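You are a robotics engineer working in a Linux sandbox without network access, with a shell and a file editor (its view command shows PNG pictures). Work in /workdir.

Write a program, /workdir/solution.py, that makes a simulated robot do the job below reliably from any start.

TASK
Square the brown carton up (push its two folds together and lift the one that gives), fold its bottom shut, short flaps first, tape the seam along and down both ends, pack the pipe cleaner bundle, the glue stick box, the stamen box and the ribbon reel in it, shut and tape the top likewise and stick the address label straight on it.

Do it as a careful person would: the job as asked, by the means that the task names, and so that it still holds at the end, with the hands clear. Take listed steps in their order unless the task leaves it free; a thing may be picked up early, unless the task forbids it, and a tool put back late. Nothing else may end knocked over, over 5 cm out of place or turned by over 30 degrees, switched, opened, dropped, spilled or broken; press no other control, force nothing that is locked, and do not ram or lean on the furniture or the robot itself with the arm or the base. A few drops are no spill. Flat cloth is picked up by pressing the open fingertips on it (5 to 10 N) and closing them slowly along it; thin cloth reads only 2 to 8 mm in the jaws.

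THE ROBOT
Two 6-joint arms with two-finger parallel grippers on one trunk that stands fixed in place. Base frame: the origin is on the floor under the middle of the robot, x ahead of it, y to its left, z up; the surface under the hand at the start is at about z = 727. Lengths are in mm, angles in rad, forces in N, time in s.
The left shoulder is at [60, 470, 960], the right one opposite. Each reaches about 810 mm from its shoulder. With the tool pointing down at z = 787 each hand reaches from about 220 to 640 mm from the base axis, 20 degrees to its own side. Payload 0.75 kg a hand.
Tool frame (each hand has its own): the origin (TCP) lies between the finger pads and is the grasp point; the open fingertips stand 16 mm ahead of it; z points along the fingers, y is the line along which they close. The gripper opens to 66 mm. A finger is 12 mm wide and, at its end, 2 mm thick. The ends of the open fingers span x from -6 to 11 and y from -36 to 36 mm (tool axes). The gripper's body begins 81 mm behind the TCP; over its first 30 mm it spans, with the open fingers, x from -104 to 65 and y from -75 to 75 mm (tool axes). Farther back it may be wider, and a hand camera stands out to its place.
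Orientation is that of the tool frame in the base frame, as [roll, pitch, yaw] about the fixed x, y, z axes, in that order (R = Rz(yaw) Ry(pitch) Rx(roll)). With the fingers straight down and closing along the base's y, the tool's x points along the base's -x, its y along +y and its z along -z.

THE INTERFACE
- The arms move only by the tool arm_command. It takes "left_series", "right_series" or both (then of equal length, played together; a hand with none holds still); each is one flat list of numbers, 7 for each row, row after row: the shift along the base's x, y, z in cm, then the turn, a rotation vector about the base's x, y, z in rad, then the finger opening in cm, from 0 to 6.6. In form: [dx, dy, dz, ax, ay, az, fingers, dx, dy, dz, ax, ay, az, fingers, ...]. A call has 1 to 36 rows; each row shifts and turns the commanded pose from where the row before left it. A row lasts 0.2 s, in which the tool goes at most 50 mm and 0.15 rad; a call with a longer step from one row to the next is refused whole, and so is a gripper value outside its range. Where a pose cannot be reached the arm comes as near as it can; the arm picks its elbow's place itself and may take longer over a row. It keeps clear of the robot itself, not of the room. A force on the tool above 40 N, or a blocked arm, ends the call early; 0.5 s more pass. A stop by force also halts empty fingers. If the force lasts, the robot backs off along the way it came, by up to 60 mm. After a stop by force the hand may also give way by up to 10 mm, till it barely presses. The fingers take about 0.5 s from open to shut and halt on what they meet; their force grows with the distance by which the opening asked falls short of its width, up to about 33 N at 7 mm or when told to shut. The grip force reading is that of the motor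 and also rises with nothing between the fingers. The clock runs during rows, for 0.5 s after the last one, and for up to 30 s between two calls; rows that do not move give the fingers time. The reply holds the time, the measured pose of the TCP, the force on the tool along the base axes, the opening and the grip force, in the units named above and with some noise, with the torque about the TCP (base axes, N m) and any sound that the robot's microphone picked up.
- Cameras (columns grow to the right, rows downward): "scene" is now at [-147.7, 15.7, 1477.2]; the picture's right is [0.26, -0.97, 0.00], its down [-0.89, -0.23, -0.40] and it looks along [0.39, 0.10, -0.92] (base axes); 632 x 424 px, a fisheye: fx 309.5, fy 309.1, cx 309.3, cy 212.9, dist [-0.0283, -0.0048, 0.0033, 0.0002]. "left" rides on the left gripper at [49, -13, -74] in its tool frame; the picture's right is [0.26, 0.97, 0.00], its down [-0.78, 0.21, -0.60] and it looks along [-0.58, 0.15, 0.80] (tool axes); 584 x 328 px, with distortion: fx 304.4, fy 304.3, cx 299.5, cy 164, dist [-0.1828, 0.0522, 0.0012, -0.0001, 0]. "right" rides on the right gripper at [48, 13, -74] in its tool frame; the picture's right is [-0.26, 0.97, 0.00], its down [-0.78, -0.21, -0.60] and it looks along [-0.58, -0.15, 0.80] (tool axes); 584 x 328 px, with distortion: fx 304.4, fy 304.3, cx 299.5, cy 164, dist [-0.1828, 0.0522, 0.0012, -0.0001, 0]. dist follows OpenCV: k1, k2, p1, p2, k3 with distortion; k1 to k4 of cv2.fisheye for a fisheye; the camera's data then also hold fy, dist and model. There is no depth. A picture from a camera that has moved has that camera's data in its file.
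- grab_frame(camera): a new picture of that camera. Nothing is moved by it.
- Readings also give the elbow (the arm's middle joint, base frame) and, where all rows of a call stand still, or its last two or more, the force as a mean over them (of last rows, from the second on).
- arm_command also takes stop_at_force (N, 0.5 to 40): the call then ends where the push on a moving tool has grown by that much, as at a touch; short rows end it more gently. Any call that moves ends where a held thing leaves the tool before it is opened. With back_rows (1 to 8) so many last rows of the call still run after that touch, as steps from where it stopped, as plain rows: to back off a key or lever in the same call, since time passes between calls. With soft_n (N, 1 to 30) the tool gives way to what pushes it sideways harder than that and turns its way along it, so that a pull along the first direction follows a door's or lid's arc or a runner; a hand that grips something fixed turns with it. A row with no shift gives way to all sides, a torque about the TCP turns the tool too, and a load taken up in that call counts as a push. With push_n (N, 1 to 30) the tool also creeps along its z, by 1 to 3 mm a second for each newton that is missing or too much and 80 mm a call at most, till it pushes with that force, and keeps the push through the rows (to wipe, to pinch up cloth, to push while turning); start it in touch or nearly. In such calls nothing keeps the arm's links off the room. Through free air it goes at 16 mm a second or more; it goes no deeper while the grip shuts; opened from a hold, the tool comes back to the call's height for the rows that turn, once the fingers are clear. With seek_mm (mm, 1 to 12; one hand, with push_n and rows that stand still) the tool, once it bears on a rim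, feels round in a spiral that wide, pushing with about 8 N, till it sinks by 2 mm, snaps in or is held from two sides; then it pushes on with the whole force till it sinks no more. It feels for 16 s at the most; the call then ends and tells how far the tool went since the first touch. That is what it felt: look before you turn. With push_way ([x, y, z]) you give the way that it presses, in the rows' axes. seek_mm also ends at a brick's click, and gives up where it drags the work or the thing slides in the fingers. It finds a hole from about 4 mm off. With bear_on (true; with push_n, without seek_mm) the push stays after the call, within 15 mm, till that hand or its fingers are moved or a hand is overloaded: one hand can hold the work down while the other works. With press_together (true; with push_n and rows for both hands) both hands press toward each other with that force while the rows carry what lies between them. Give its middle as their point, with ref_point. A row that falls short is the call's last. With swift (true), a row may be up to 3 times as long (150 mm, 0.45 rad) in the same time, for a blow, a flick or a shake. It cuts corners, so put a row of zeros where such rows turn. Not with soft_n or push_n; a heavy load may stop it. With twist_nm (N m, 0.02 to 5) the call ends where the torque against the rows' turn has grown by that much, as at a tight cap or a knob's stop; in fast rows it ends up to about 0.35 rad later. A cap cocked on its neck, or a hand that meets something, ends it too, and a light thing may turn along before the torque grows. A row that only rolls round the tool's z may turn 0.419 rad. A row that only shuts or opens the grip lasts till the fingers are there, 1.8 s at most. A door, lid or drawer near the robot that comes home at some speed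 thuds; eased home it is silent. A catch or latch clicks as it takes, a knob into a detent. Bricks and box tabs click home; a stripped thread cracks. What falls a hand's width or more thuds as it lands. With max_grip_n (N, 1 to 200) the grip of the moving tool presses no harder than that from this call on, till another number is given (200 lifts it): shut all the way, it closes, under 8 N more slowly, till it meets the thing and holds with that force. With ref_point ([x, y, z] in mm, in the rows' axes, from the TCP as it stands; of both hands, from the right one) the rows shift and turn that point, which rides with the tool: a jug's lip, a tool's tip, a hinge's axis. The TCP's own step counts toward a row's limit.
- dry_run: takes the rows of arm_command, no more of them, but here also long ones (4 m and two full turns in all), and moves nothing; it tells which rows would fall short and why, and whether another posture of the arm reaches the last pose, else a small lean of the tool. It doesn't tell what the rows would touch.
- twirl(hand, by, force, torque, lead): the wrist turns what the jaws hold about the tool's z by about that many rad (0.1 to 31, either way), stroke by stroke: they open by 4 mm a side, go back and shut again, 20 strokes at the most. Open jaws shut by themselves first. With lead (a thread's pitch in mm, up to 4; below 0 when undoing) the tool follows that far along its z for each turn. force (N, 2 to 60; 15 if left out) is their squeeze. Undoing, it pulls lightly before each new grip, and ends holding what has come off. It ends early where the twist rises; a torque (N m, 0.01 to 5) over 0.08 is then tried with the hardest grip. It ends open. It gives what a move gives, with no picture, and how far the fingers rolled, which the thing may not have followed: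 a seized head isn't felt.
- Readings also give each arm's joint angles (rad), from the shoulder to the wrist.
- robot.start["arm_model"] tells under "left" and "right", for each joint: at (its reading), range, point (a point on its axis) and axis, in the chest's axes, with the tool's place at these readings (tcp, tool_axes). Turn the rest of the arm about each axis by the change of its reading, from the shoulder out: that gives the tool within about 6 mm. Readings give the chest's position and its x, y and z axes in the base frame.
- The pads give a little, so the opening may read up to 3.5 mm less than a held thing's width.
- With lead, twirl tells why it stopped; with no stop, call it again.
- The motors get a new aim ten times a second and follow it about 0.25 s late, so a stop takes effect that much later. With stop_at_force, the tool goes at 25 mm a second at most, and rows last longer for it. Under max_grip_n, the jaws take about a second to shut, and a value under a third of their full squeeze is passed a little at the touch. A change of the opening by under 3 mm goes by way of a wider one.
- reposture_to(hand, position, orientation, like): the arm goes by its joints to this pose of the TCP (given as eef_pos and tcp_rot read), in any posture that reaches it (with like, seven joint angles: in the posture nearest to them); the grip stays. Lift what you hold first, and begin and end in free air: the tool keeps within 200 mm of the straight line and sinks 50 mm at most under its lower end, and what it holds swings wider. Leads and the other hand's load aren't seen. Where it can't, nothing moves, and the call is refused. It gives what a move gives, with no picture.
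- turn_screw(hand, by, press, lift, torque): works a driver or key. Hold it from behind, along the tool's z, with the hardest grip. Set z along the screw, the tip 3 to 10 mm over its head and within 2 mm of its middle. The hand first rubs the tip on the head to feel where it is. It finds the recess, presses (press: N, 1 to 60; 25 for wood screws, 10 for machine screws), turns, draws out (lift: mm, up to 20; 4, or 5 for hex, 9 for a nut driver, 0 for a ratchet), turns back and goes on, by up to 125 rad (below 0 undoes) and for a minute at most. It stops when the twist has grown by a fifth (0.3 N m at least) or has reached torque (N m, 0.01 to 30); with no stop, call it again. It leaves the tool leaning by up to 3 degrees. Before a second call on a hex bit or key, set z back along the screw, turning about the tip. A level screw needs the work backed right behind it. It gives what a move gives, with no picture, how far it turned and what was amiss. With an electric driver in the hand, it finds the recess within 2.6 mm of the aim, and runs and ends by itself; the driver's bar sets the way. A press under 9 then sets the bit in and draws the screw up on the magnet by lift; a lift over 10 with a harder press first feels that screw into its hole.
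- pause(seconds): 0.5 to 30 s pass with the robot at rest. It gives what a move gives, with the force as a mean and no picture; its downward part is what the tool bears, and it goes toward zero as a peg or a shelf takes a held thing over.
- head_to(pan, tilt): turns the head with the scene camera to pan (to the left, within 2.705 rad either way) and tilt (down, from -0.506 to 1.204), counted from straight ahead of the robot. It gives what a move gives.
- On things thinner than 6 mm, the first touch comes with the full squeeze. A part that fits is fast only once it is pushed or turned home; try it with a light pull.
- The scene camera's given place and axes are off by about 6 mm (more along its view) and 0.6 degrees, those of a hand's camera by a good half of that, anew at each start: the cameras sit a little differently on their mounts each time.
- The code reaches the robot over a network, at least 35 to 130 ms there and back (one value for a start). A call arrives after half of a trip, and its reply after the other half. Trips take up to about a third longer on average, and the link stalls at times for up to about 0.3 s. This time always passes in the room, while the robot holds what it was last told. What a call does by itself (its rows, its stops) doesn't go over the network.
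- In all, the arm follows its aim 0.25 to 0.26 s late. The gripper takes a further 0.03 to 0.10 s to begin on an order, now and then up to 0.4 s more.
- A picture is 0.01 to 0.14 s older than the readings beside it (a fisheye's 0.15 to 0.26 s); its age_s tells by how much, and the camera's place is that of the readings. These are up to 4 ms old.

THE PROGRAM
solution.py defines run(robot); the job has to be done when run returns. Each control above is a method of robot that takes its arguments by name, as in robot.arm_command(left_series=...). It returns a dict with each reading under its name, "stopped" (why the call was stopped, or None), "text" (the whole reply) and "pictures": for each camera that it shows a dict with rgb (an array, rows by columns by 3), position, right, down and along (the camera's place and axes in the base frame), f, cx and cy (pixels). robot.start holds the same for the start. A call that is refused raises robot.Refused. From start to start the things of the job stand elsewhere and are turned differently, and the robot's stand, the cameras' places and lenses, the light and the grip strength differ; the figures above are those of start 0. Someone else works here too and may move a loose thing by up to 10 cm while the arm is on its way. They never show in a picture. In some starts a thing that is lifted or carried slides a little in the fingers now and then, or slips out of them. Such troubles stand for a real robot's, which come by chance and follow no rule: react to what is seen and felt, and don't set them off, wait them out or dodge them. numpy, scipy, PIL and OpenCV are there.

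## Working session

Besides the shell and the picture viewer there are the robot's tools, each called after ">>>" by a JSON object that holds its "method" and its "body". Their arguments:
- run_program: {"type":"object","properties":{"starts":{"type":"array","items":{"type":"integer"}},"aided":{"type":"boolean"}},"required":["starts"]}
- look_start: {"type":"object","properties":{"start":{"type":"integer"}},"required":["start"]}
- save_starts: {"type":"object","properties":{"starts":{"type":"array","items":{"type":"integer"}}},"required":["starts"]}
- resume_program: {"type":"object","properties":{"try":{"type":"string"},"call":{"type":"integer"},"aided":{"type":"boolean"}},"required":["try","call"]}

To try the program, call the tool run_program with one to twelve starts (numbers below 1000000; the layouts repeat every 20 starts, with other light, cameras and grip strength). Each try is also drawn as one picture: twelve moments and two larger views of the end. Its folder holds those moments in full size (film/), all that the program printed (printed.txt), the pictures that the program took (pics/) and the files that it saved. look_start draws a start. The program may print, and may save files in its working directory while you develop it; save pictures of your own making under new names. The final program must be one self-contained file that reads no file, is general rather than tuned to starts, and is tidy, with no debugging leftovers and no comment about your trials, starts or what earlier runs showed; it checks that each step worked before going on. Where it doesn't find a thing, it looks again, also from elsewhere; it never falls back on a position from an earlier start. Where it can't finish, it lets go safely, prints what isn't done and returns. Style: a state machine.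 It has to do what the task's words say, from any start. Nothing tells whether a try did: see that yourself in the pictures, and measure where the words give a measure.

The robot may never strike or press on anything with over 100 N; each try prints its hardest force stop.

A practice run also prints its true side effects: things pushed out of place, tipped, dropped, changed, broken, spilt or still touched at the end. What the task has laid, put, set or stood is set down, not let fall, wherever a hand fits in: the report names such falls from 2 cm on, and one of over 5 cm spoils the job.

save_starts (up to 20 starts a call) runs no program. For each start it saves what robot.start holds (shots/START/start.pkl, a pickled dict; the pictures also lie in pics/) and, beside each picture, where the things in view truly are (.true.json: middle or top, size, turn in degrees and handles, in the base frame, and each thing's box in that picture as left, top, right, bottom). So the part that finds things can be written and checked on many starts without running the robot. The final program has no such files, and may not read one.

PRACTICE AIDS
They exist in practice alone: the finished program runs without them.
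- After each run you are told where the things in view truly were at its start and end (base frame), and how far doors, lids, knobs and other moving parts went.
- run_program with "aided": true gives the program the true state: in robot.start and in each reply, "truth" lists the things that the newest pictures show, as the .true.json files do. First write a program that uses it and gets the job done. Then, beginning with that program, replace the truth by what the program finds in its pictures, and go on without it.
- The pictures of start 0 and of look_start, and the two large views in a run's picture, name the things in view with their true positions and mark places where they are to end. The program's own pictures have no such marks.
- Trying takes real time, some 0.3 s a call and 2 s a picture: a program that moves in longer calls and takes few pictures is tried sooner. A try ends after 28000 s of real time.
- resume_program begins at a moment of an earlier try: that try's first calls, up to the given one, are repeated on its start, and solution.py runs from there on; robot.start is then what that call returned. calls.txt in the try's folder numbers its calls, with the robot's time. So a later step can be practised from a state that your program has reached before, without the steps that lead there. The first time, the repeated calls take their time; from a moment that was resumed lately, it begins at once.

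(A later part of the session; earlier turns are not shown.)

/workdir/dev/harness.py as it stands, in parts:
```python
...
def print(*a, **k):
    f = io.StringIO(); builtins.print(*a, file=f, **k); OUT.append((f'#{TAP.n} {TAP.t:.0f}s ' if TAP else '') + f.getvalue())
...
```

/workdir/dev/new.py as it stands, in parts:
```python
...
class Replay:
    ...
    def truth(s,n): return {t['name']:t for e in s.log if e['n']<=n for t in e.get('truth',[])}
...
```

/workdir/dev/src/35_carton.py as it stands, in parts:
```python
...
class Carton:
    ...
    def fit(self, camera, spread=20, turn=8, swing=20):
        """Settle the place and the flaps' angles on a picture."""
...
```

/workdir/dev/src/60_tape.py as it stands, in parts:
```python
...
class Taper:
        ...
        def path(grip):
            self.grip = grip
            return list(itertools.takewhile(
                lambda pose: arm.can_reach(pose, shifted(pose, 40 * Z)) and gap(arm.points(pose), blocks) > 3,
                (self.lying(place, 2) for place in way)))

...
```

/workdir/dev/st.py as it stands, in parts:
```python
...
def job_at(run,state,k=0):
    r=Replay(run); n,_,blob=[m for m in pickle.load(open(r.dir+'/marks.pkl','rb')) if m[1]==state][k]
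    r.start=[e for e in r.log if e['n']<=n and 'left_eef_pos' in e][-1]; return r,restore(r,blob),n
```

```bash
cd /workdir/dev; cat src/35_carton.py src/40_bench.py src/45_items.py
```

```text
# -------------------------------------------------------- the carton, set up

HALF_WIDTH, HALF_LENGTH, CARD, FLAP = 76.7, 107.0, 3.5, 75.5
# Each wall's outward direction, its distance from the middle, half its width and half its height.
WALLS = {"near": (-X, HALF_WIDTH, HALF_LENGTH, 51), "far": (X, HALF_WIDTH, HALF_LENGTH, 51),
         "left": (Y, HALF_LENGTH, HALF_WIDTH, 47), "right": (-Y, HALF_LENGTH, HALF_WIDTH, 47)}
LONG_FLAP = {"left": "near", "right": "far"}           # the one that each hand works


class Carton:
    """The squared carton, on its open flaps (stilts) or on its shut bottom. Its frame
    has y along the seam and its origin level with the upper long flaps' hinges.
    flaps holds the upper flaps' angles from upright, inward."""

    def __init__(self, place, stilts, flaps=()):
        self.place, self.stilts = vec(*place), stilts
        self.flaps = dict.fromkeys(WALLS, 0.0) | dict(flaps)
        self.score = 0.0

    @property
    def R(self):
        return rz(self.place[2])

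    @property
    def top(self):
        return at_height(self.place, MAT + 102 + (FLAP if self.stilts else CARD / 2))

    @property
    def middle(self):
        return self.top - 51 * Z

    def at(self, x, y, z):
        return self.top + self.R @ vec(x, y, z)

    def on_flap(self, name, angle, radius, off=0, y=0):
        """The point at a radius from a flap's hinge and off mm outside it, at an angle."""
        out, distance, _, height = WALLS[name]
        return self.at(*out * (distance - radius * sin(angle) + off * cos(angle)) + Y * y
                       + Z * (height - 51 + radius * cos(angle) + off * sin(angle)))

    def blocks(self, margin=0):
        spread = FLAP * sin(max(0, -min(self.flaps.values())))
        return [Block(self.place, vec(HALF_WIDTH + wider, HALF_LENGTH) + CARD + margin,
                      self.top[2] + CARD + FLAP * max(cos(self.flaps[name]) for name in names))
                for wider, names in ((0, HANDS), (spread, LONG_FLAP.values()))]

    def panels(self):
        """The upper flaps and then the sides below them, each as a corner and two edges."""
        upper, rest = [], []
        for name, (out, distance, width, height) in WALLS.items():
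            across, angle = np.cross(Z, out), self.flaps[name]
            hinge = out * (distance + 1) + Z * (height - 51)
            upper.append((hinge - across * (width - 2), across * 2 * (width - 2),
                          FLAP * (Z * cos(angle) - out * sin(angle))))
            rest.append((hinge - across * width, across * 2 * width, Z * (MAT - self.top[2] - hinge[2])))
        return np.array(upper + rest)

    def lines(self, eye):
        """Points on the panels' edges that an eye sees, in the carton's frame, with each
        edge's direction and the direction into its panel."""
        panels, found = self.panels(), []
        for (corner, a, b), angle in itertools.zip_longest(panels, self.flaps.values(), fillvalue=0):
            sides = [(corner + b, a, -b), (corner, b, a), (corner + a, b, -a)]
            if abs(angle) > 25:
                sides.append((corner, a, b))
            for start, way, inward in sides:
                shares = np.arange(4, norm(way), 8)[:, None] / norm(way)
                found.append(np.broadcast_arrays(start + shares * way, unit(way), unit(inward)))
        points, ways, inward = np.hstack(found)
        rays = (eye - self.top) @ self.R - points
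        rays /= np.linalg.norm(rays, axis=1, keepdims=True)
        seen = np.ones(len(points), bool)
        for corner, a, b in panels:
            normal = np.cross(a, b)
            ahead = (corner - points) @ normal / (rays @ normal + 1e-9)
            hit = points + ahead[:, None] * rays - corner
            seen &= ~((ahead > 4) & (abs(hit @ a / (a @ a) - 0.5) < 0.5)
                      & (abs(hit @ b / (b @ b) - 0.5) < 0.5))
        return points[seen], ways[seen], inward[seen]

    def match(self, camera, places, stride=1):
        """For each place, how well each point of the carton's edges agrees with the picture."""
        points, ways, inward = (some[::stride] for some in self.lines(camera.p))
        turns = Rotation.from_euler("z", places[:, 2:], degrees=True).as_matrix().transpose(0, 2, 1)
        tops = np.column_stack([places[:, :2], np.full(len(places), self.top[2])])[:, None]
        pixels, onward, inside = (camera.project(tops + some @ turns)
                                  for some in (points, points + ways, points + 8 * inward))
        along = onward - pixels
        along /= np.linalg.norm(along, axis=-1, keepdims=True)
        slopes = sample(camera.slopes, pixels)
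        contrast = np.linalg.norm(slopes[..., :2] * along[..., 1:] - slopes[..., 2:] * along[..., :1],
                                  axis=-1)
        foreign = sample(camera.colour("slate pale blue"), inside)
        return (contrast / (contrast + 5) - 0.3 - 0.5 * foreign) * sample(camera.clear, pixels)

    def fit(self, camera, spread=20, turn=8, swing=20):
        """Settle the place and the flaps' angles on a picture."""
        for spread, turn, swing, step in ((spread, turn, swing, 4), (4, 2, min(swing, 8), 1),
                                          (1, 0.5, 0, 0.5)):
            shifts = np.arange(-spread, spread + 0.1, step)
            places = self.place + lattice(shifts, shifts, np.arange(-turn, turn + 0.1, step / 2))
            scores = np.concatenate([self.match(camera, some, 1 + spread // 30).sum(1)
                                     for some in np.array_split(places, len(places) // 1500 + 1)])
            self.place = places[scores.argmax()]
            for name, angle in self.flaps.items():
                tried = {}
                for self.flaps[name] in angle + np.arange(-swing, swing + 0.1, 2):
                    tried[self.flaps[name]] = self.match(camera, self.place[None]).sum()
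                self.flaps[name] = max(tried, key=lambda a: tried[a] - abs(a - angle) / 50)
        agreement = self.match(camera, self.place[None])
        self.score = agreement.sum() / max(np.count_nonzero(agreement), 80)
        return self


CREASE = vec(0, -30, 0)                      # the flat carton's crease on the mat, from its middle
FOLD_RADIUS = {"left": 210, "right": 150}    # from that crease to each fold


class Tube(Carton):
    """The carton on its side, opened by an angle. Its place is that of the flat carton."""

    def __init__(self, place, angle):
        super().__init__(place, False)
        self.flaps, self.angle = {}, angle
        self.across = Y * FOLD_RADIUS["left"]
        self.upward = vec(0, -cos(angle), sin(angle)) * FOLD_RADIUS["right"]

    @property
    def top(self):
        return at_height(self.place, MAT + CARD)

    @property
    def middle(self):
        return self.at(*CREASE + (self.across + self.upward) / 2)

    def blocks(self):
        return [Block(at_height(self.middle, self.place[2]),
                      (51 + FLAP, HALF_LENGTH + CARD + abs(self.upward[1]) / 2),
                      MAT + 3 * CARD + self.upward[2])]

    def panels(self):
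        ways = (self.across, self.upward, -self.across, -self.upward)
        return np.array([(CREASE + end - way + CARD * np.cross(unit(way), X), way, X * side * (depth + FLAP))
                         for end, way, depth in zip(np.cumsum(ways, axis=0), ways, (51, 47) * 2)
                         for side in (1, -1)])


# ---------------------------------------------------------------- the bench

ITEMS = ("pipe cleaner bundle", "glue stick box", "stamen box", "ribbon reel")
HEAD_POSES = ((-0.2, 0.9), (-0.5, 0.85), (0.15, 0.95))
PARKED = {hand: Pose(vec(225, 530 * SIDE[hand], 1050), aim(0, 90), OPEN) for hand in HANDS}
OVERVIEWS = ({"left": (330, 60), "right": (470, -570)}, {"left": (460, 260), "right": (350, -220)})
# The leaflet, which leans back, and the hamper tray, counted from the mat's middle.
BESIDE_THE_MAT = (Block(280 * X, (50, 260), 830), Block(350 * X, (50, 260), 990),
                  Block(vec(-37, 620, 0), (128, 152), 757))
# Where things are looked for (middle, spread, yaws), and the score that counts as found.
Search = namedtuple("Search", "middle spread yaws needed")
SEARCHES = {"mat": Search(None, None, None, 0.05),
            "flat carton": Search((420, -260), (160, 210), (-56, 56), 0.35),
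            "tape gun": Search((450, -500), (280, 280), None, 0.48),
            "label": Search((520, 110), (160, 260), (-45, 45), 0.5),
            **dict.fromkeys(ITEMS, Search((420, -100), (240, 520), None, 0.5))}


class Bench:
    """Where things are on the table, and moves that keep clear of them."""

    def __init__(self, rig):
        self.rig = rig
        self.things = {}
        self.carton = None

    def floor_at(self, point):
        mat = self.things.get("mat")
        return MAT if mat and gap(at_height(point, TABLE)[None], mat.blocks()) < 0 else TABLE

    def blocks(self, *ignored):
        mat = self.things.get("mat")
        found = [Block(ZERO, PLATFORM[-1, :2] + 5, PLATFORM[-1, 2] + 3)]
        found += [Block(at_height(arm.shoulder, yaw), (112, 48), 900)
                  for arm in self.rig.arms.values() for yaw in range(0, 180, 45)]
        if mat:
            found += [block._replace(place=block.place + mat.place) for block in BESIDE_THE_MAT]
        if self.carton and "carton" not in ignored:
            found += self.carton.blocks()
        return found + [block for name, thing in self.things.items()
                        if name not in (*ignored, "mat") for block in thing.blocks()]

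    def fly(self, targets, *ignored, bend=1):
        """Bring hands to their poses, high enough over everything on the way."""
        targets = {hand: self.rig.arms[hand].leaned(target) for hand, target in targets.items()}
        blocks, ups, overs = self.blocks(*ignored), {}, {}
        for hand, target in targets.items():
            arm = self.rig.arms[hand]
            for level in np.arange(TABLE + 35, 1020, 25):
                ups[hand], overs[hand] = (arm.raised(pose, level) for pose in (arm.goal, target))
                if all(gap(arm.points(pose), blocks) > 10
                       for pose in arm.swing(ups[hand], overs[hand], 20, bend)):
                    break
        if any(norm(ups[hand].p - self.rig.arms[hand].goal.p) > 1 for hand in targets):
            self.rig.move(ups, step=25)
        self.rig.travel(overs, bend)
        if any(norm(overs[hand].p - targets[hand].p) > 1 for hand in targets):
            self.rig.move(targets, step=25, trim=True)

    def park(self, *hands):
        away = {hand: PARKED[hand] for hand in hands or HANDS
                if norm(self.rig.arms[hand].goal.p - PARKED[hand].p) > 30
                and not self.rig.arms[hand].loaded}
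        if away:
            self.fly(away)

    def turn_head(self, pan, tilt):
        self.rig.take(self.rig.robot.head_to(pan=pan, tilt=tilt))

    def view_from(self, hand, point, distance, heading=None, pitch=55):
        """A pose from which a hand's camera looks down on a point."""
        arm = self.rig.arms[hand]
        for pitch, roll in ((pitch, 155), (45, 155), (70, 90), (80, 0)):
            pose = reach(point, aim(heading or heading_of(point - arm.shoulder), pitch, roll), OPEN,
                         arm.mount.p + distance * arm.mount.R[:, 2])
            if arm.can_reach(pose):
                return pose
        raise OutOfReach(f"the {hand} camera cannot look at {point.round()}")

    def viewpoints(self):
        """Pictures of the table, from one place after another."""
        self.park()
        yield [self.rig.picture("scene")]
        free = [hand for hand, arm in self.rig.arms.items() if not arm.loaded]
        for points in OVERVIEWS:
            self.fly({hand: self.view_from(hand, vec(*points[hand], TABLE), 400) for hand in free})
            yield [self.rig.picture(hand) for hand in free]
        self.park()
        for pose in HEAD_POSES[1:]:
            self.turn_head(*pose)
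            camera = self.rig.picture("scene")
            self.turn_head(*HEAD_POSES[0])
            yield [camera]

    def spot(self, name, cameras, search=None):
        """Find a thing in pictures and note its place. False if it isn't there."""
        search = search or SEARCHES[name]
        rivals = [block for other, thing in self.things.items() if name in ITEMS
                  and other not in (name, "mat", "flat carton") for block in thing.blocks()]
        thing = find(name, cameras, *search[:3], rivals)
        if name in ITEMS and self.floor_at(thing.p) != thing.floor:
            thing.floor = MAT
            refine(thing, cameras)
        if thing.score > search.needed:
            self.things[name] = thing
        return thing.score > search.needed

    def look_for(self, *names):
        """Find things anew. Gives the first picture taken for it."""
        cameras = []
        for more in self.viewpoints():
            cameras += more
            names = [name for name in names if not self.spot(name, cameras)]
            if not names:
                return cameras[0]
        raise Trouble("cannot find the " + " or the ".join(names))

    def see_flat(self, camera):
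        """Settle the flat carton's place by its edges, as its colour is much like the table's."""
        flat = self.things["flat carton"]
        guesses = (flat.place, find(flat.name, [camera], *SEARCHES[flat.name][:3]).place)
        tube = max((Tube(place, 2).fit(camera, 32, 12, 0) for place in guesses), key=lambda tube: tube.score)
        if tube.score < 0.2:
            raise Trouble("cannot find the flat carton")
        flat.place = tube.place
        return flat.place

    def see_tube(self):
        """Settle the place of the carton on its side, and how far it is opened."""
        camera, place = self.rig.picture("scene"), self.carton.place

        def best(place, angles, spread, turn):
            return max((Tube(place, angle).fit(camera, spread, turn, 0) for angle in angles),
                       key=lambda tube: tube.score)

        for angles, spread, turn in ((range(66, 100, 8), 36, 8), (range(5, 105, 5), 36, 14),
                                     (range(66, 100, 8), 112, 20)):
            tube = best(place, angles, spread, turn)
            tube = best(tube.place, range(tube.angle - 10, tube.angle + 11, 2), 16, 2)
            if tube.score > 0.36:
                break
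        if tube.score < 0.27:
            raise Trouble("the carton does not look as it should")
        self.carton = tube

    def see_taped(self):
        """Whether the carton's upper flaps lie shut, with tape along the seam and down both ends."""
        scene = self.rig.picture("scene")
        shut = Carton(self.carton.place, self.carton.stilts, dict.fromkeys(WALLS, 90)).fit(scene, 28, 10, 0)

        def covered(camera, points):
            red = [sample(camera.tint, camera.project(shut.top + (points + X * x) @ shut.R.T))[:, 0]
                   for x in (-7, 7, -47, 47)]
            return np.mean(np.minimum(*red[:2]) - np.maximum(*red[2:]) > 0.03)

        seam = covered(scene, lattice((0,), range(-95, 96, 10), (CARD / 2,)))
        if seam < 0.4:
            return False
        self.carton = shut
        tail = lattice((0,), (HALF_LENGTH + CARD / 2,), range(-38, -7, 5))
        self.fly({"right": self.view_from("right", shut.at(0, -HALF_LENGTH, -25), 240, shut.place[2] + 50, 15)})
        return min(seam, covered(scene, tail), covered(self.rig.picture("right"), tail * (1, -1, 1))) > 0.85

    def see_carton(self, swing=0):
        """Settle the carton's place, and its flaps within swing, on a new picture."""
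        camera = self.rig.picture("scene")
        for spread, turn in ((32, 10), (112, 30)):
            carton = copy.deepcopy(self.carton).fit(camera, spread, turn, swing)
            if carton.score > 0.27:
                self.carton = carton
                return camera
        raise Trouble("the carton does not look as it should")


# ------------------------------------------------------------ loose things

GRIP_DEPTH = 13
# Sideways leans, the jaws' play and the share off the middle, from the plain grip to the cramped one.
GRIP_STYLES = (((0,), 24, 0), ((0,), 12, 0), ((-13, 13), 24, 0), ((-13, 13), 12, 0), ((0, -13, 13), 12, 0.4))
Grasp = namedtuple("Grasp", "hand pose")
# Each item's place in the carton, and how the hand stands there to fit between the flaps.
Slot = namedtuple("Slot", "x y headings pitch lean")
SLOTS = dict(zip(ITEMS, (Slot(0, -56, (0, 180), 86, -18), Slot(0, 55, (0, 180), 86, 18),
                         Slot(-33, 0, (180,), 78, 0), Slot(33, 0, (0,), 78, 0))))


def grip_pose(item, turn, pitch, lean, play, back):
    """Open jaws across the top of an item, back of its middle by a share of its overlength."""
    length, width, height = item.size
    frame = rz(item.yaw + turn)
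    tip = vec(back * (width - length), 0, max(height - GRIP_DEPTH + 6 * cos(pitch), 5 + abs(lean) / 3))
    return reach(item.p + frame @ tip, frame @ rx(lean) @ aim(0, pitch), min(OPEN, width + play))


def hover(pose):
    return shifted(pose, pose.R @ (20, 0, -75))


class Handler:
    """Picks items up and sets them down."""

    def __init__(self, bench):
        self.bench, self.rig = bench, bench.rig
        self.taken_at = None

    def room(self, hand, pose, blocks, stretch=LONGEST):
        """The room round a hand on its way in to a pose; none if that is out of reach."""
        arm = self.rig.arms[hand]
        if not arm.can_reach(pose, hover(pose), stretch=stretch):
            return 0
        return gap(np.vstack([arm.points(pose), hand_points(hover(pose))]), blocks)

    def grasps(self, item, extra=(), hands=HANDS, pitches=(90, 70, 52, 39, 33), margin=0):
        """The ways to grip an item that leave room round the hand, the best first."""
        blocks = self.bench.blocks(item.name, *["carton"] * bool(extra)) + list(extra)
        for leans, play, back in GRIP_STYLES:
            found = []
            for pitch, hand, lean, turn in itertools.product(pitches, hands, leans,
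                                                             range(0, 360, item.shape.period or 15)):
                pose = grip_pose(item, turn, pitch, lean, play, back)
                room = self.room(hand, pose, blocks, LONGEST - 2 * margin)
                if room > 3 + margin:
                    merit = min(room, 12) + pitch / 10 - abs(self.rig.arms[hand].inverse(pose)[5])
                    found.append((merit, Grasp(hand, pose)))
            yield from (grasp for _, grasp in sorted(found, key=lambda entry: -entry[0]))

    def pick(self, name, grasp):
        """Look at an item from close by and grip it. Gives the item and the hand's pose."""
        hand, planned = grasp.hand, self.bench.things[name]
        self.bench.park(*(other for other in HANDS if other != hand))
        self.bench.fly({hand: hover(grasp.pose)})
        close_by = Search(planned.p[:2], 21, (planned.yaw - 12, planned.yaw + 12), 0.4)
        if not self.bench.spot(name, [self.rig.picture(hand)], close_by):
            raise Trouble(f"the {name} is no longer where it was")
        item = self.bench.things[name]
        if not item.shape.period:
            item.place[2] = planned.yaw
        pose = carried(grasp.pose, planned, item)
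        self.rig.move({hand: shifted(pose, -30 * pose.R[:, 2])}, trim=True)
        self.rig.move({hand: pose}, step=10)
        self.rig.move({hand: pose._replace(grip=0)}, hold=6, max_grip_n=18)
        if self.rig.width(hand) < 12:
            raise Trouble(f"the fingers missed the {name}")
        del self.bench.things[name]
        self.rig.arms[hand].carry((item.footprint() - pose.p) @ pose.R, 0.5)
        self.taken_at = pose._replace(grip=0)
        covered = PLATFORM[-1, 0] + 16 - item.footprint()[:, 0].min()
        if covered > 0:                            # draw it out from under the platform
            self.rig.move({hand: [shifted(pose, (x, 0, 14), 0) for x in (0, covered)]}, step=8)
        return item, self.taken_at

    def put(self, hand, pose):
        """Lower what a hand holds till it is borne, and let go of it."""
        self.rig.lower(hand, shifted(pose, -1.5 * Z))
        self.rig.release(hand, 9)

    def put_back(self, hand):
        self.bench.fly({hand: shifted(self.taken_at, Z * 35)})
        self.put(hand, self.taken_at)

    def free_places(self, item, camera, zones):
        """Places for an item on bare table or mat and outside the zones, the nearest first."""
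        blocks = [block._replace(bottom=0) for block in (*self.bench.blocks(item.name), *zones)]
        bare = camera.colour("brown orange slate")
        mat = self.bench.things["mat"].blocks()
        places = lattice(range(250, 580, 15), range(-560, 330, 15), (0, 90, 45, -45))
        for place in sorted(places, key=lambda place: norm(place[:2] - item.p[:2]) + abs(place[2]) / 3):
            there = Thing(item.name, place, self.bench.floor_at(place))
            if gap(there.footprint(), blocks) > 22:
                around = np.vstack([there.footprint(margin) for margin in (-10, 10, 28)])
                unknown = around[gaps(around, blocks + item.blocks() + mat) > 28]
                if not len(unknown) or sample(bare, camera.project(unknown)).mean() > 0.97:
                    yield there

    def shift(self, name, camera, zones, suits):
        """Move an item to the nearest free place that suits. False if there is no way to."""
        item = self.bench.things[name]
        grasps = list(self.grasps(item))
        for there in filter(suits, self.free_places(item, camera, zones) if grasps else ()):
            for grasp, turn in itertools.product(grasps, range(0, 360, item.shape.period or 45)):
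                goal = Thing(name, there.place + Z * turn, there.floor)
                if (abs(wrap(goal.yaw - item.yaw)) <= 90
                        and self.room(grasp.hand, carried(grasp.pose, item, goal), self.bench.blocks(name)) > 8):
                    item, pose = self.pick(name, grasp)
                    end = carried(pose, item, goal)
                    self.bench.fly({grasp.hand: shifted(end, Z * 35)})
                    self.put(grasp.hand, end)
                    self.bench.things[name] = goal
                    self.rig.back_off(grasp.hand, 50)
                    return True
        return False

    def packing_grasps(self, item, margin=0):
        return self.grasps(item, (), ("right",), (SLOTS[item.name].pitch,), margin)

    def stowed(self, item, pose):
        """The pose in which a hand that grips an item like this sets it down in its slot."""
        slot, carton = SLOTS[item.name], self.bench.carton
        turn, lean = heading_of(pose.R[:, 1]) - 90 - item.yaw, math.degrees(math.asin(pose.R[2, 1]))
        tilt, heading = min(((slot.lean - lean * cos(heading), heading) for heading in slot.headings),
                            key=lambda way: round(abs(way[0])))
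        floor = MAT + CARD * (2 if slot.y else 1) + item.size[1] / 2 * abs(sin(tilt))
        return carried(pose, item, Pose(at_height(carton.at(slot.x, slot.y, 0), floor),
                                        carton.R @ rx(tilt) @ rz(heading - turn)))

    def pack(self, name, grasp):
        end = self.stowed(*self.pick(name, grasp))
        inset = shifted(end, -13 * np.sign(SLOTS[name].y) * self.bench.carton.R[:, 1])
        self.bench.fly({"right": shifted(inset, Z * 190)})
        self.rig.move({"right": shifted(inset, Z * 125)}, step=20, trim=True)
        self.rig.move({"right": shifted(inset, Z * 30)}, step=14)
        self.put("right", end)
        self.rig.move({"right": shifted(self.rig.arms["right"].goal, Z * 190)}, step=22)

    def see_packed(self, names):
        """Those of the items that show in their slots."""
        carton = self.bench.carton
        self.bench.fly({"right": self.bench.view_from("right", at_height(carton.top, MAT), 330)})
        camera, seen = self.rig.picture("right"), []
        for name in names:
            slot, part = SLOTS[name], SHAPES[name].parts[0]
            around = lattice(range(-24, 25, 4), range(-24, 25, 4), (part.high - 98,)) + (slot.x, slot.y, 0)
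            if sample(camera.colour(part.colours), camera.project(carton.top + around @ carton.R.T)).mean() > 0.15:
                seen.append(name)
        return seen
```

```bash
cd /workdir/dev; ./pr 058_start15 130 | tail -32; cat tr.py | head -50
```

```text
#302 685s   pick stamen box right [365.8  83.3 756.5] 49.4
#310 700s   put [ 325.1 -193.9  767.4]
#311 702s == pack -> check_packed bbf=90 btf=-62 fbf=90 ftf=-50 lbf=90 lw=90 rbf=90 rw=90
#314 712s   packed ['stamen box'] ('pipe', array([  1.5, -60.9,  20. ]), -1, 0) ('glue', array([-2.3, 50.7, 16. ]), 0, 0) ('stam',
#314 712s == check_packed -> pack bbf=90 btf=-62 ftf=-50 lbf=90 lw=90 rw=90
#317 718s   fit [ 356.5 -194.4    5.5] err [1.  2.3 1.5] 0.39 [-60, -58, 2, 2]
#320 726s   spot ribbon reel True 1 [-3.2  4.2  0. ] 0.85
#323 733s   pick ribbon reel right [285.1 108.1 754.9] 0.0
#323 733s == pack -> None bbf=90 btf=-62 fbf=90 lbf=90 lw=90
#323 733s pack: the fingers missed the ribbon reel
#331 748s   packed [] ('pipe', array([ -1.4, -61.8,  20. ]), -2, 0) ('glue', array([-2.7, 49.9, 16. ]), -2, 0) ('stam', array([-32
#331 748s == check_packed -> None bbf=90 btf=-62 ftf=-50 lbf=90 lw=90 rw=90
#331 748s check_packed: the ribbon reel is not in the carton
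#339 760s   fit [ 356.  -194.4    5.5] err [0.5 2.3 1.5] 0.39 [-60, -58, 2, 2]
#342 770s   spot ribbon reel True 1 [-3.5  2.2  0. ] 0.92
#345 775s   pick ribbon reel right [250.6  71.1 754.9] 48.8
#353 791s   put [ 385.5 -191.5  760.4]
#354 793s == pack -> check_packed bbf=90 btf=-62 fbf=90 ftf=-50 lbf=90 lw=90 rbf=90 rw=90
#356 798s   packed ['ribbon reel'] ('pipe', array([ -1.3, -65.8,  20. ]), -4, 0) ('glue', array([-2.2, 49.8, 16. ]), -2, 0) ('stam
#356 798s == check_packed -> fold_short_flaps bbf=90 btf=-62 ftf=-50 lbf=90 lw=90 rw=90
#358 805s   fit [ 357.  -194.4    3.5] err [ 1.5  2.3 -0.5] 0.38 [-62, -56, 2, 2]
#362 822s == fold_short_flaps -> fold_long_flaps bbf=90 btf=-62 fbf=90 ftf=-50 lbf=90 ltf=73 lw=90 rbf=90 rtf=74 rw=90
#364 825s   fit [ 361.  -196.9    4. ] err [0.4 1.5 0.6] 0.45 [-62, -52, 82, 74]
#368 836s == fold_long_flaps -> None bbf=90 btf=-62 ftf=-50 lbf=90 ltf=73 lw=90 rtf=74 rw=90
#368 836s fold_long_flaps: the near flap is not between the fingers
#375 848s   fit [ 375.5 -209.9   14.2] err [-0.3  2.2  1.5] 0.45 [-60, -50, 80, 74]
#379 861s == fold_long_flaps -> None bbf=90 btf=-62 ftf=-50 lbf=90 ltf=73 lw=90 rtf=74 rw=90
#379 861s fold_long_flaps: the near flap is not between the fingers
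#386 875s   fit [ 394.5 -221.9   22.5] err [1.2 1.8 0.8] 0.45 [-62, -52, 80, 74]
#397 892s   fit [ 359.5 -195.4    3.2] err [0.9 2.6 1. ] 0.44 [-62, -56, 84, 76]
#401 902s == fold_long_flaps -> None bbf=90 btf=-62 ftf=-50 lbf=90 ltf=73 lw=90 rtf=73 rw=90
#401 902s fold_long_flaps: the near flap is not between the fingers
import sys
exec(open('/workdir/dev/new.py').read())
def calrig(r):
    marks=pickle.load(open(r.dir+'/marks.pkl','rb')); d=pickle.loads(marks[-1][2])[2]['rig'][2]
    rig=object.__new__(Rig); rig.robot=r; rig.heard=[]; rig.arms={}
    rig.scene_shift,rig.scene_turn=d['scene_shift'],d['scene_turn']
    for h in HANDS:
        a=d['arms'][h][2]; A=Arm(h,a['shoulder']); A.offset=a['offset']; A.mount=Pose(*a['mount'][2][:2]); rig.arms[h]=A
    return rig
if __name__=='__main__':
    r=Replay(sys.argv[1]); rig=calrig(r)
    for e in r.log:
        if int(sys.argv[2])<=e['n']<=int(sys.argv[3]) and 'left_eef_pos' in e and e['call']!='grab_frame':
            rig.take(e); T={t['name']:t for t in e.get('truth',[])}
            s=f"{e['n']:3d} {e['t']:4.0f}"
            for h in HANDS:
                P=rig.arms[h].pose(); s+=f" {h[0].upper()}{(P.p+16*P.R[:,2]).round(1)} F{np.round(e[h+'_contact_force']).astype(int)} w{e[h+'_grip_width']:.0f}".replace('  ',' ').replace('[ ','[')
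            for n,t in T.items():
                if n=='brown carton' or n=='brown carton inside' and 'brown carton' not in T: s+=f" C{np.round(t.get('centre',t.get('top'))).astype(int)} y{t['yaw']+90:.0f} t{t.get('tilt',0):.0f}"
                if n.startswith('brown carton') and 'now' in t and ('flap' in n and abs(t['now'])>2 or 'left wall' in n or 'right wall' in n and 'brown carton left wall' not in T): s+=' '+''.join(w[0] for w in n.split()[2:])+f"={t['now']:.0f}"
            print(s)
```

```bash
cd /workdir/dev; for s in 1 11; do ./pr 058_start$s 120 | grep -n -A7 "== turn_over" | cut -c1-150; done; for s in 0 2 3 6 7 9 12 15 17 18; do ./pr 058_start$s 150 | grep  "== spread_flaps" | sed 's/[a-z]*=90//g'| head -1; done; ls ../runs | tail -13
```

```text
99:#263 598s == turn_over -> spread_flaps bbf=90 fbf=90 lbf=90 lw=88 rbf=90 rw=88
100-#265 601s   fit [ 362.5 -201.     0. ] err [-5.8 -0.1 -2.9] 0.38 [0, -6, 2, 0]
101-#274 621s == spread_flaps -> spread_flaps bbf=90 btf=-11 fbf=90 ftf=-50 lbf=90 ltf=-15 lw=88 rbf=90 rw=88
102-#276 625s   fit [ 395.  -185.     5.5] err [73.3 13.9 -8.4] 0.14 [-44, -24, 18, 0]
103-#276 625s   fit [ 313.5 -198.    11.8] err [-8.2  0.9 -2.1] 0.28 [-54, -56, -12, -2]
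104-#287 646s   fit [ 365.  -200.     1.5] err [-6.3  0.9 -1.4] 0.29 [-46, -52, -8, -2]
105-#287 646s == spread_flaps -> pack btf=-11 ftf=-50 lbf=90 ltf=-10 lw=88 rbf=90 rw=88
106-#290 652s   fit [ 365.  -200.     1.8] err [-2.7  4.2  1.2] 0.29 [-46, -52, -8, -2]
94:#256 642s == turn_over -> spread_flaps bbf=90 fbf=90 lbf=90 lw=90 rbf=90 rw=90
95-#258 644s   fit [ 363.5 -155.     2.2] err [ 3.2 -2.1 -0. ] 0.31 [-2, -8, 0, -4]
96-#267 665s == spread_flaps -> spread_flaps bbf=90 btf=-56 fbf=90 ftf=-17 lbf=90 lw=90 rw=90
97-#269 669s   fit [ 327.5 -181.5    1. ] err [-110.4  -24.4   -6.5] 0.04 [-46, -46, -10, 14]
98-#269 669s   fit [ 440.5 -160.     6.2] err [ 2.6 -2.9 -1.2] 0.33 [-54, -62, 2, -2]
99-#281 690s   fit [ 357.5 -155.5    2.8] err [ 2.1 -2.7 -0.7] 0.33 [-54, -68, 0, -6]
100-#281 690s == spread_flaps -> pack btf=-56 ftf=-17 lbf=90 lw=90 rbf=90 rw=90
101-#283 696s   spot ribbon reel True 1 [9.3 3.3 0. ] 0.94
#256 627s == spread_flaps -> spread_flaps  btf=-58  ftf=-49  lw=88 rw=88
#374 887s == spread_flaps -> spread_flaps  btf=-53  ftf=-48  lw=88  rw=88
#314 714s == spread_flaps -> spread_flaps  btf=-56  ftf=-48  lw=88  rw=88
#248 572s == spread_flaps -> spread_flaps  btf=-58  ftf=-49  lw=88  rw=88
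#245 565s == spread_flaps -> spread_flaps  btf=-56  ftf=-49  lw=88
#276 626s == spread_flaps -> spread_flaps  btf=-58  ftf=-50    
#308 716s == spread_flaps -> spread_flaps  btf=-58  ftf=-49    
#222 532s == spread_flaps -> spread_flaps  btf=-62  ftf=-50    
#380 852s == spread_flaps -> spread_flaps  btf=-57  ftf=-49  
057_start4
058_start0
058_start1
058_start11
058_start12
058_start15
058_start17
058_start18
058_start2
058_start3
058_start6
058_start7
058_start9
```

```bash
cd /workdir/dev; python3 tr.py 058_start1 266 274 | sed 's/ [a-z]*bf=90//g; s/ [lr]w=[0-9]*//g'; echo; python3 tr.py 058_start11 259 267 | sed 's/ [a-z]*bf=90//g; s/ [lr]w=[0-9]*//g'; echo; python3 tr.py 058_start0 248 256 | sed 's/ [a-z]*bf=90//g; s/ [lr]w=[0-9]*//g'; echo;  python3 tr.py 058_start15 214 222 | sed 's/ [a-z]*bf=90//g; s/ [lr]w=[0-9]*//g'
```

```text
266  605 L[310.1 -155.1 933.8] F[-4 9 -1] w0 R[413.3 -154.6 930.8] F[-5 -1 0] w0 C[ 440 -198  779] y0 t90
267  607 L[309.9 -155.5 888.3] F[4 -10  1] w0 R[429.6 -154.  864.9] F[-4 -2 25] w0 C[ 447 -197  779] y0 t90 ftf=-13 btf=-2
268  608 L[309.9 -155.5 888.3] F[4 -8 2] w0 R[447.5 -154.3 859. ] F[0 2 16] w0 C[ 447 -197  779] y0 t90 ftf=-27 btf=-2
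269  610 L[269.6 -152.1 880.8] F[11 -7 5] w0 R[435.6 -150.7 845.8] F[-6 1 4] w0 C[ 443 -192  779] y12 t90 ftf=-25 ltf=-5 btf=-20
270  613 L[279. -149.7 847.4] F[6 3 23] w0 R[434.6 -150.  845.8] F[-5 1 6] w0 C[ 442 -191  779] y12 t90 ftf=-25 ltf=-28 btf=-21
271  614 L[269.2 -151.1 839.9] F[5 0 17] w0 R[417.6 -155.1 885.3] F[-1 0 -3] w0 C[ 427 -201  785] y10 t91 ftf=-16 ltf=-28 btf=-17
272  616 L[271. -150.3 839.3] F[5 -1 15] w0 R[477.3 -162.2 877. ] F[-6 -2 3] w0 C[ 430 -197  782] y11 t90 ftf=-54 ltf=-30 btf=-18
273  619 L[270.9 -150.1 838. ] F[5 0 15] w0 R[493.2 -159.  822.6] F[-1 -2 5] w0 C[ 430 -197  781] y11 t90 ftf=-101 ltf=-31 btf=-17
274  621 L[260.2 -157.3 930.9] F[0 -2 -3] w0 R[462. -157.1 932.3] F[2 1 -2] w0 C[ 392 -181  779] y11 t90 ftf=-50 btf=-11 ltf=-15

259  648 L[310.4 -111.8 932.8] F[-2 6 -1] w0 R[412.5 -107.2 932.8] F[-4 -2 0] w0 C[ 436 -150  779] y2 t90
260  650 L[308.4 -114.  896.7] F[2 -1 6] w0 R[429.8 -105.6 863.9] F[-3 -2 22] w0 C[ 447 -149  779] y0 t90 ftf=-11 btf=-3
261  652 L[309.7 -113.6 896.5] F[1 -2 6] w0 R[445.1 -105.  860.6] F[-1 1 16] w0 C[ 447 -149  779] y0 t90 ftf=-23 btf=-3
262  654 L[251.1 -114.1 877.2] F[7 -6 3] w0 R[444.6 -105.5 854.8] F[0 2 10] w0 C[ 436 -150  779] y1 t90 ftf=-32 btf=-44
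263  656 L[231.4 -114.1 826.1] F[0 -1 6] w0 R[444.6 -105.5 854.8] F[0 2 11] w0 C[ 435 -150  779] y1 t90 ftf=-32 btf=-98
264  658 L[229.8 -114.2 823.8] F[-2 -1 5] w0 R[419.3 -107.6 884.7] F[1 0 -3] w0 C[ 435 -150  782] y1 t91 ftf=-15 btf=-99
265  660 L[239.2 -111.1 823.3] F[2 0 5] w0 R[474.6 -106.8 874.5] F[-8 -2 2] w0 C[ 447 -149  779] y1 t90 ftf=-35 btf=-100
266  662 L[235.8 -109.7 817.5] F[1 0 2] w0 R[490.8 -106.6 817.3] F[-1 0 2] w0 C[ 479 -149  775] y2 t68 ftf=-17 btf=-56
267  665 L[261.3 -114.1 932.1] F[0 0 -3] w0 R[462.8 -106.9 930.3] F[0 0 -2] w0 C[ 514 -148  779] y7 t90 ftf=-17 btf=-56

248  610 L[311.2 -155.9 933.2] F[-3 8 -2] w0 R[410.9 -153.3 929.6] F[-4 -2 0] w0 C[ 440 -195  779] y1 t90
249  612 L[309.3 -157.8 892.4] F[4 -6 4] w0 R[429. -149.4 865. ] F[-3 -2 24] w0 C[ 448 -193  779] y2 t90 ftf=-12 btf=-3
250  613 L[309.3 -157.8 892.4] F[3 -6 3] w0 R[445.6 -149.2 859.2] F[-3 1 15] w0 C[ 448 -193  779] y2 t90 ftf=-25 btf=-3
251  616 L[260.6 -159.6 879.6] F[8 -7 2] w0 R[444.1 -149.6 853.2] F[-1 1 10] w0 C[ 434 -195  779] y2 t90 ftf=-36 btf=-32
252  618 L[238.4 -159.4 828.4] F[1 0 8] w0 R[443.4 -149.8 852.9] F[0 2 8] w0 C[ 434 -195  779] y2 t90 ftf=-36 btf=-96
253  619 L[231.9 -160.  825.1] F[0 1 6] w0 R[417.8 -151.7 885.8] F[0 0 -3] w0 C[ 431 -195  789] y2 t94 ftf=-17 btf=-97
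254  622 L[240.9 -158.1 825.5] F[1 -1 6] w0 R[473.5 -147.9 876.5] F[-9 -2 3] w0 C[ 438 -194  779] y2 t90 ftf=-43 btf=-101
255  624 L[240.8 -157.8 825.1] F[2 -1 6] w0 R[493.1 -147.6 826. ] F[0 0 6] w0 C[ 438 -194  779] y2 t90 ftf=-98 btf=-102
256  627 L[262.3 -159.7 930.3] F[1 -2 -2] w0 R[460.9 -150.5 929.6] F[1 1 -4] w0 C[ 436 -194  779] y2 t90 ftf=-49 btf=-58

214  515 L[303.5 -156.8 933. ] F[-3 9 0] w0 R[405.5 -150.7 931.8] F[-4 -2 0] w0 C[ 436 -198  779] y2 t90
215  517 L[306.1 -157.2 887.5] F[0 0 2] w0 R[425.8 -146.1 863.6] F[-1 0 23] w0 C[ 443 -197  779] y4 t90 ftf=-15 btf=-5
216  518 L[306.3 -156.3 887. ] F[-1 5 1] w0 R[440.5 -144.7 858.7] F[-2 2 14] w0 C[ 443 -197  779] y4 t90 ftf=-27 btf=-5
217  520 L[259.9 -158.9 876.8] F[11 -8 2] w0 R[439. -146.1 853.2] F[-2 1 8] w0 C[ 431 -199  779] y4 t90 ftf=-36 btf=-34
218  523 L[238.4 -161.2 828.6] F[1 -2 8] w0 R[438.2 -146.5 851.6] F[-1 2 10] w0 C[ 431 -199  779] y4 t90 ftf=-36 btf=-103
219  524 L[232.5 -162.  825.6] F[0 -1 6] w0 R[413.8 -150.  885.5] F[0 0 -3] w0 C[ 429 -196  790] y5 t94 ftf=-19 btf=-104
220  527 L[235.8 -160.5 824.8] F[0 -2 8] w0 R[471.2 -146.  875.3] F[-9 -3 4] w0 C[ 433 -195  779] y5 t90 ftf=-47 btf=-107
221  529 L[235.7 -160.2 823.5] F[1 -2 6] w0 R[488.4 -144.2 824.1] F[2 0 7] w0 C[ 433 -195  779] y5 t90 ftf=-99 btf=-108
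222  532 L[255.3 -161.1 929.2] F[0 -2 -2] w0 R[455.4 -146.2 928.5] F[0 0 -3] w0 C[ 431 -196  779] y4 t90 ftf=-50 btf=-62
```

```bash
cd /workdir/dev; for d in ../runs/04[3-9]* ../runs/05[1-7]*; do b=$(basename $d); l=$(grep -h "== spread_flaps" $d/printed.txt 2>/dev/null | sed 's/[a-z]*bf=[0-9]*//g; s/[lr]w=[0-9]*//g; s/  */ /g' | head -1); [ -n "$l" ] && echo $b $l; done; git log --oneline 2>/dev/null | head -3; ls ../runs/054_start4
```

```text
calls.txt
film
film.png
log.pkl
marks.pkl
out.txt
pics
printed.txt
solution.py
```

```bash
cd /workdir/dev; for d in ../runs/03[8-9]* ../runs/04* ../runs/05[0-7]*; do b=$(basename $d); l=$(grep -h "== spread_flaps" $d/out.txt 2>/dev/null | sed 's/[a-z]*bf=[0-9]*//g; s/[lr]w=[0-9]*//g; s/  */ /g' | head -1); [ -n "$l" ] && echo $b $l; done; grep -A16 "def spread_long_flaps" ../runs/054_start4/solution.py
```

```text
038_start12 #178 429s == spread_flaps -> spread_flaps btf=-49 ftf=-48
038_start16 #186 429s == spread_flaps -> spread_flaps btf=-49 ftf=-48
040_start12 #248 628s == spread_flaps -> spread_flaps btf=-50 ftf=-49
043_start12 #197 462s == spread_flaps -> spread_flaps btf=-49 ftf=-49
043_start16 #191 439s == spread_flaps -> spread_flaps btf=-49 ftf=-48
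052_start13 #232 518s == spread_flaps -> spread_flaps btf=-49 ftf=-49
052_start19 #218 484s == spread_flaps -> spread_flaps btf=-49 ftf=-50
052_start4 #285 628s == spread_flaps -> spread_flaps btf=-48 ftf=-48
052_start5 #229 527s == spread_flaps -> spread_flaps btf=-48 ftf=-48
054_start10 #366 773s == spread_flaps -> spread_flaps btf=-48 ftf=-50
054_start14 #408 861s == spread_flaps -> spread_flaps btf=-48 ftf=-50
054_start15 #223 519s == spread_flaps -> spread_flaps btf=-10 ftf=-24
054_start4 #265 626s == spread_flaps -> spread_flaps btf=-48 ftf=-48
054_start8 #347 855s == spread_flaps -> spread_flaps btf=-49 ftf=-49
    def spread_long_flaps(self):
        """Bend both long flaps outward, to let a hand in between them."""
        def inside(hand, angle, radius=55):
            return self.on_long_flap(hand, angle, radius, -4, 45 * SIDE[hand], 60)

        out = self.bench.carton.R[:, 0]
        self.bench.fly({hand: inside(hand, 12, 105) for hand in HANDS})
        self.rig.move(both(inside, (15, 60)), step=15)
        for angles in ((0, -20, -40), (-60, -80, -100)):
            self.rig.move(both(inside, *angles), step=8, push={
                hand: 4 * (Z * sin(angles[-1]) - SIDE[hand] * out * cos(angles[-1])) for hand in HANDS})
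        self.rig.move(both(inside, -80, -60, -40, (-15, 105)), step=12, push=RELAXED)
        self.bench.carton.flaps.update(near=-48, far=-48)


# ------------------------------------------------------------------ taping
```

```bash
cd /workdir/dev; for a in "054_start15 218 223" "054_start4 261 265" "052_start5 225 229" "054_start10 362 366"; do python3 tr.py $a | sed 's/ [a-z]*bf=90//g; s/ [lr]w=[0-9]*//g'; echo; done
```

```text
219  510 L[304.2 -155.8 935.3] F[-5 8 -2] w0 R[406.3 -147.4 933.7] F[-4 -3 0] w0 C[ 438 -195  779] y3 t90
220  511 L[302. -154.3 879.3] F[4 -6 1] w0 R[414.8 -145.4 890.5] F[1 0 3] w0 C[ 434 -191  779] y5 t90
221  514 L[266.7 -154.4 876.7] F[11 -7 3] w0 R[469.7 -144.  874.9] F[-9 -2 3] w0 C[ 435 -187  779] y6 t90 ftf=-46 btf=-28
222  516 L[220.4 -173.6 860.3] F[-1 -3 25] w0 R[486.4 -142.5 820.7] F[2 0 1] w0 C[ 374 -163  781] y24 t91 btf=-10 ftf=-24
223  519 L[255.1 -159.1 928.6] F[1 -6 -2] w0 R[456.1 -143.8 929.9] F[0 1 -3] w0 C[ 380 -159  779] y22 t90 btf=-10 ftf=-24

261  617 L[303.4 -115.  933.8] F[-2 7 -1] w0 R[404.5 -106.3 933.5] F[-4 -2 0] w0 C[ 436 -153  779] y3 t90
262  618 L[300. -116.1 890. ] F[2 -2 2] w0 R[412.3 -104.6 889.1] F[1 0 2] w0 C[ 436 -153  780] y3 t90
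263  621 L[250.9 -118.4 875.6] F[6 -6 2] w0 R[460.6 -97.5 872.1] F[-11 -2  2] w0 C[ 436 -148  779] y4 t90 ftf=-37 btf=-43
264  623 L[223.2 -122.3 825.2] F[0 -2 5] w0 R[483.6 -96. 828. ] F[1 0 8] w0 C[ 437 -149  779] y3 t90 ftf=-96 btf=-97
265  626 L[254.6 -119.7 929.7] F[1 -1 -3] w0 R[454.1 -101.4 931.6] F[0 1 -3] w0 C[ 437 -150  779] y2 t90 ftf=-48 btf=-48

225  518 L[302.1 -162.3 933. ] F[-4 9 -2] w0 R[401.7 -154.5 932.2] F[-3 -2 0] w0 C[ 435 -193  779] y3 t90
226  519 L[297.1 -162.6 888.6] F[2 -4 2] w0 R[410.2 -152.1 887.7] F[0 -1 2] w0 C[ 435 -193  779] y3 t90
227  522 L[256.3 -160.8 875. ] F[8 -5 3] w0 R[463.3 -146.1 875.9] F[-10 -3  4] w0 C[ 434 -187  779] y5 t90 ftf=-39 btf=-35
228  524 L[221. -166.5 825.8] F[0 -1 6] w0 R[484.5 -144.6 826.2] F[0 1 7] w0 C[ 434 -187  779] y5 t90 ftf=-97 btf=-95
229  527 L[253.9 -164.3 929.8] F[1 -1 -2] w0 R[453.1 -149.2 932.7] F[1 0 -3] w0 C[ 433 -188  779] y4 t90 ftf=-48 btf=-48

362  764 L[295.3 -152.2 932.9] F[-3 8 -1] w0 R[398.5 -151.9 934. ] F[-3 -2 -1] w0 C[ 427 -198  779] y2 t90
363  765 L[292.2 -155.8 890.6] F[1 0 2] w0 R[406.6 -150.6 889.3] F[1 0 1] w0 C[ 426 -198  779] y2 t90
364  768 L[243.5 -155.  875.7] F[7 -8 4] w0 R[457.7 -148.1 874. ] F[-9 -3 5] w0 C[ 426 -195  779] y2 t90 ftf=-39 btf=-42
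365  770 L[214.3 -155.8 824.9] F[0 -2 5] w0 R[478.4 -147.5 825.9] F[-2 -2 7] w0 C[ 425 -195  779] y2 t90 ftf=-100 btf=-97
366  773 L[247.1 -157.5 930.8] F[0 -1 -3] w0 R[446.5 -150.4 929.4] F[0 0 -3] w0 C[ 424 -195  779] y1 t90 ftf=-50 btf=-48
```

```bash
cd /workdir/dev; cat st.py | head -40; cat > sf.py <<'EOF'
import glob,os,sys
exec(open('/workdir/dev/st.py').read().split("if __name__")[0])
for d in sorted(glob.glob('/workdir/runs/05[248]_*')):
    run=os.path.basename(d)
    try: r,job,n=job_at(run,'spread_flaps',1)
    except Exception as e: continue
    k=min(f for f in r.frames if f>n)
    cam=r.pic(job.rig,k)
    c=copy.deepcopy(job.bench.carton); c.flaps.update(near=-28,far=-28)
    for spread,turn in ((32,10),(112,30)):
        cc=copy.deepcopy(c).fit(cam,spread,turn,24)
        if cc.score>0.27: break
    T=r.truth(k)
    print(run,cc.place,round(cc.score,2),[int(v) for v in cc.flaps.values()],[round(t['now']) for nme,t in T.items() if nme in('brown carton back top flap','brown carton front top flap')])
EOF
python3 sf.py
```

```text
exec(open('/workdir/dev/tr.py').read().split('if __name__')[0])
exec(open('/workdir/dev/x_job.py').read().split('F0=[0]')[0])
def job_at(run,state,k=0):
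    r=Replay(run); n,_,blob=[m for m in pickle.load(open(r.dir+'/marks.pkl','rb')) if m[1]==state][k]
    r.start=[e for e in r.log if e['n']<=n and 'left_eef_pos' in e][-1]; return r,restore(r,blob),nTraceback (most recent call last):
  File "/workdir/dev/sf.py", line 2, in <module>
    exec(open('/workdir/dev/st.py').read().split("if __name__")[0])
    ~~~~^^^^^^^^^^^^^^^^^^^^^^^^^^^^^^^^^^^^^^^^^^^^^^^^^^^^^^^^^^^
  File "<string>", line 1
    exec(open('/workdir/dev/tr.py').read().split('
                                                 ^
SyntaxError: unterminated string literal (detected at line 1)
```

```bash
cd /workdir/dev; sed -i 's/.read().split("if __name__")\[0\])/.read())/' sf.py; python3 sf.py; sed -n 1,60p new.py
```

```text
import glob,pickle,sys,os,json,time
for _f in sorted(glob.glob('/workdir/dev/src/*.py')): exec(compile(open(_f).read(),_f,'exec'))
np.set_printoptions(precision=1,suppress=True,linewidth=200)
def shot(i):
    s=pickle.load(open(f'/workdir/shots/{i}/start.pkl','rb')); T={}
    for c in ['scene','left','right']:
        for t in json.load(open(f'/workdir/shots/{i}/pics/000_{c}.true.json'))['things']: T[t['name']]=t
    return s,T
class Still:
    def __init__(s,i): s.start=shot(i)[0]
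    def grab_frame(s,camera): return s.start
def grid(ims,cols,f='/tmp/a.png'):
    ims=[np.clip(i,0,255).astype(np.uint8) for i in ims]; ims=[np.dstack([i]*3) if i.ndim==2 else i for i in ims]
    H=max(i.shape[0] for i in ims);W=max(i.shape[1] for i in ims)
    ims=[np.pad(i,((0,H-i.shape[0]),(0,W-i.shape[1]),(0,0))) for i in ims]
    while len(ims)%cols: ims.append(ims[0]*0)
    cv2.imwrite(f,np.vstack([np.hstack(ims[j:j+cols]) for j in range(0,len(ims),cols)])[...,::-1])
class Replay:
    "a recorded try; at(n) makes the rig stand as at call n"
    def __init__(s,run):
        s.dir=sorted(glob.glob(f'/workdir/runs/{run}'))[0]; s.log=pickle.load(open(s.dir+'/log.pkl','rb')); s.by={e['n']:e for e in s.log}
        s.frames=[(e['n'],e['kw']['camera']) for e in s.log if e['call']=='grab_frame']
        fs=sorted(glob.glob(s.dir+'/pics/*.png'),key=lambda f:int(os.path.basename(f).split('_')[0])); s.file=dict(zip(s.frames[::-1],fs[::-1]))
        s.file.update({(0,c):f'{s.dir}/pics/000_{c}.png' for c in('scene','left','right')}); s.start=s.full(s.log[0]) if s.log[0]['n']==0 else s.log[0]
        s.T={t['name']:t for e in s.log for t in e.get('truth',[])}
    def full(s,e): return dict(e,pictures={c:dict(P,rgb=cv2.imread(s.file[e['n'],c])[...,::-1]) for c,P in e['pics'].items()})
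    def grab_frame(s,camera): return s.full(s.by[s.n])
    def at(s,rig,n):
        s.n=n; rig.take([e for e in s.log if e['n']<=n and 'left_eef_pos' in e][-1])
    def pic(s,rig,n):
        s.at(rig,n); return rig.picture(s.by[n]['kw']['camera'])
    def truth(s,n): return {t['name']:t for e in s.log if e['n']<=n for t in e.get('truth',[])}
COL=dict(brown=(150,110,70),orange=(255,140,0),slate=(60,80,120),blue=(0,90,255),pale=(150,220,255),lilac=(170,90,255),pink=(255,130,190),red=(255,0,0),white=(255,255,255),dark=(40,40,40),green=(0,150,0))
def classes(cam): return np.array([COL[e[0]] for e in PALETTE])[cam.classes]*(.5+.5*cam.clear[...,None])
def draw(cam,things,w=3,sc=1):
    im=cv2.resize(cam.rgb,None,fx=sc,fy=sc,interpolation=cv2.INTER_CUBIC)
    def dots(U,col):
        for u in (U+.5)*sc-.5:
            if abs(u).max()<5000: cv2.circle(im,tuple(int(x*8) for x in u),8,col,-1,cv2.LINE_AA,3)
    for th in things:
        for part in th.shape.parts: dots(cam.project(th.rim(part,cam.p,count=int(30+th.radius/2.5))[0]),(255,0,0))
        dots(th.edges(cam,w)[:,3:5],(0,255,0))
    return im
def load(st):
    r=Replay(f'033_start{st}'); rig=Rig(r); a,rig.scene_shift,rig.scene_turn,th=pickle.load(open(f'/tmp/cal{st}.pkl','rb'))
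    for h in HANDS: rig.arms[h].offset=a[h][0]; rig.arms[h].nominal=rig.arms[h].mount; rig.arms[h].mount=Pose(*a[h][1])
    return r,rig,[Thing(*t) for t in th]
ST=(0,1,2,4,5,7,8,9,13,14)
def topview(cam,th,x0,x1,y0,y1,z,res,gridmm=0):
    xs=np.arange(x1,x0,-res); ys=np.arange(y1,y0,-res)
    G=np.stack([*np.meshgrid(xs,ys,indexing='ij'),np.full((len(xs),len(ys)),z)],-1); im=sample(cam.rgb,cam.project(th.p+G@rz(th.yaw).T))
    if gridmm: im[(abs(wrap(G[...,0],gridmm))<res*.51)&(abs(wrap(G[...,1],gridmm))<res*1.51)|(abs(wrap(G[...,0],gridmm))<res*1.51)&(abs(wrap(G[...,1],gridmm))<res*.51)]=(0,255,0)
    return im
def drawbox(cam,b,sc=2,half=85):
    u=cam.project(b.middle).astype(int)-half; im=cv2.resize(cam.rgb[u[1]:u[1]+2*half,u[0]:u[0]+2*half],None,fx=sc,fy=sc,interpolation=cv2.INTER_CUBIC)
    for p in (cam.project(b.top+b.lines(cam.p)[0]@b.R.T)-u+.5)*sc-.5: cv2.circle(im,tuple(int(x*8) for x in p),5,(0,255,0),-1,cv2.LINE_AA,3)
    return im
exec(open('/workdir/dev/truth.py').read())Traceback (most recent call last):
  File "/workdir/dev/sf.py", line 7, in <module>
    k=min(f for f in r.frames if f>n)
  File "/workdir/dev/sf.py", line 7, in <genexpr>
    k=min(f for f in r.frames if f>n)
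                                 ^^^
TypeError: '>' not supported between instances of 'tuple' and 'int'
```

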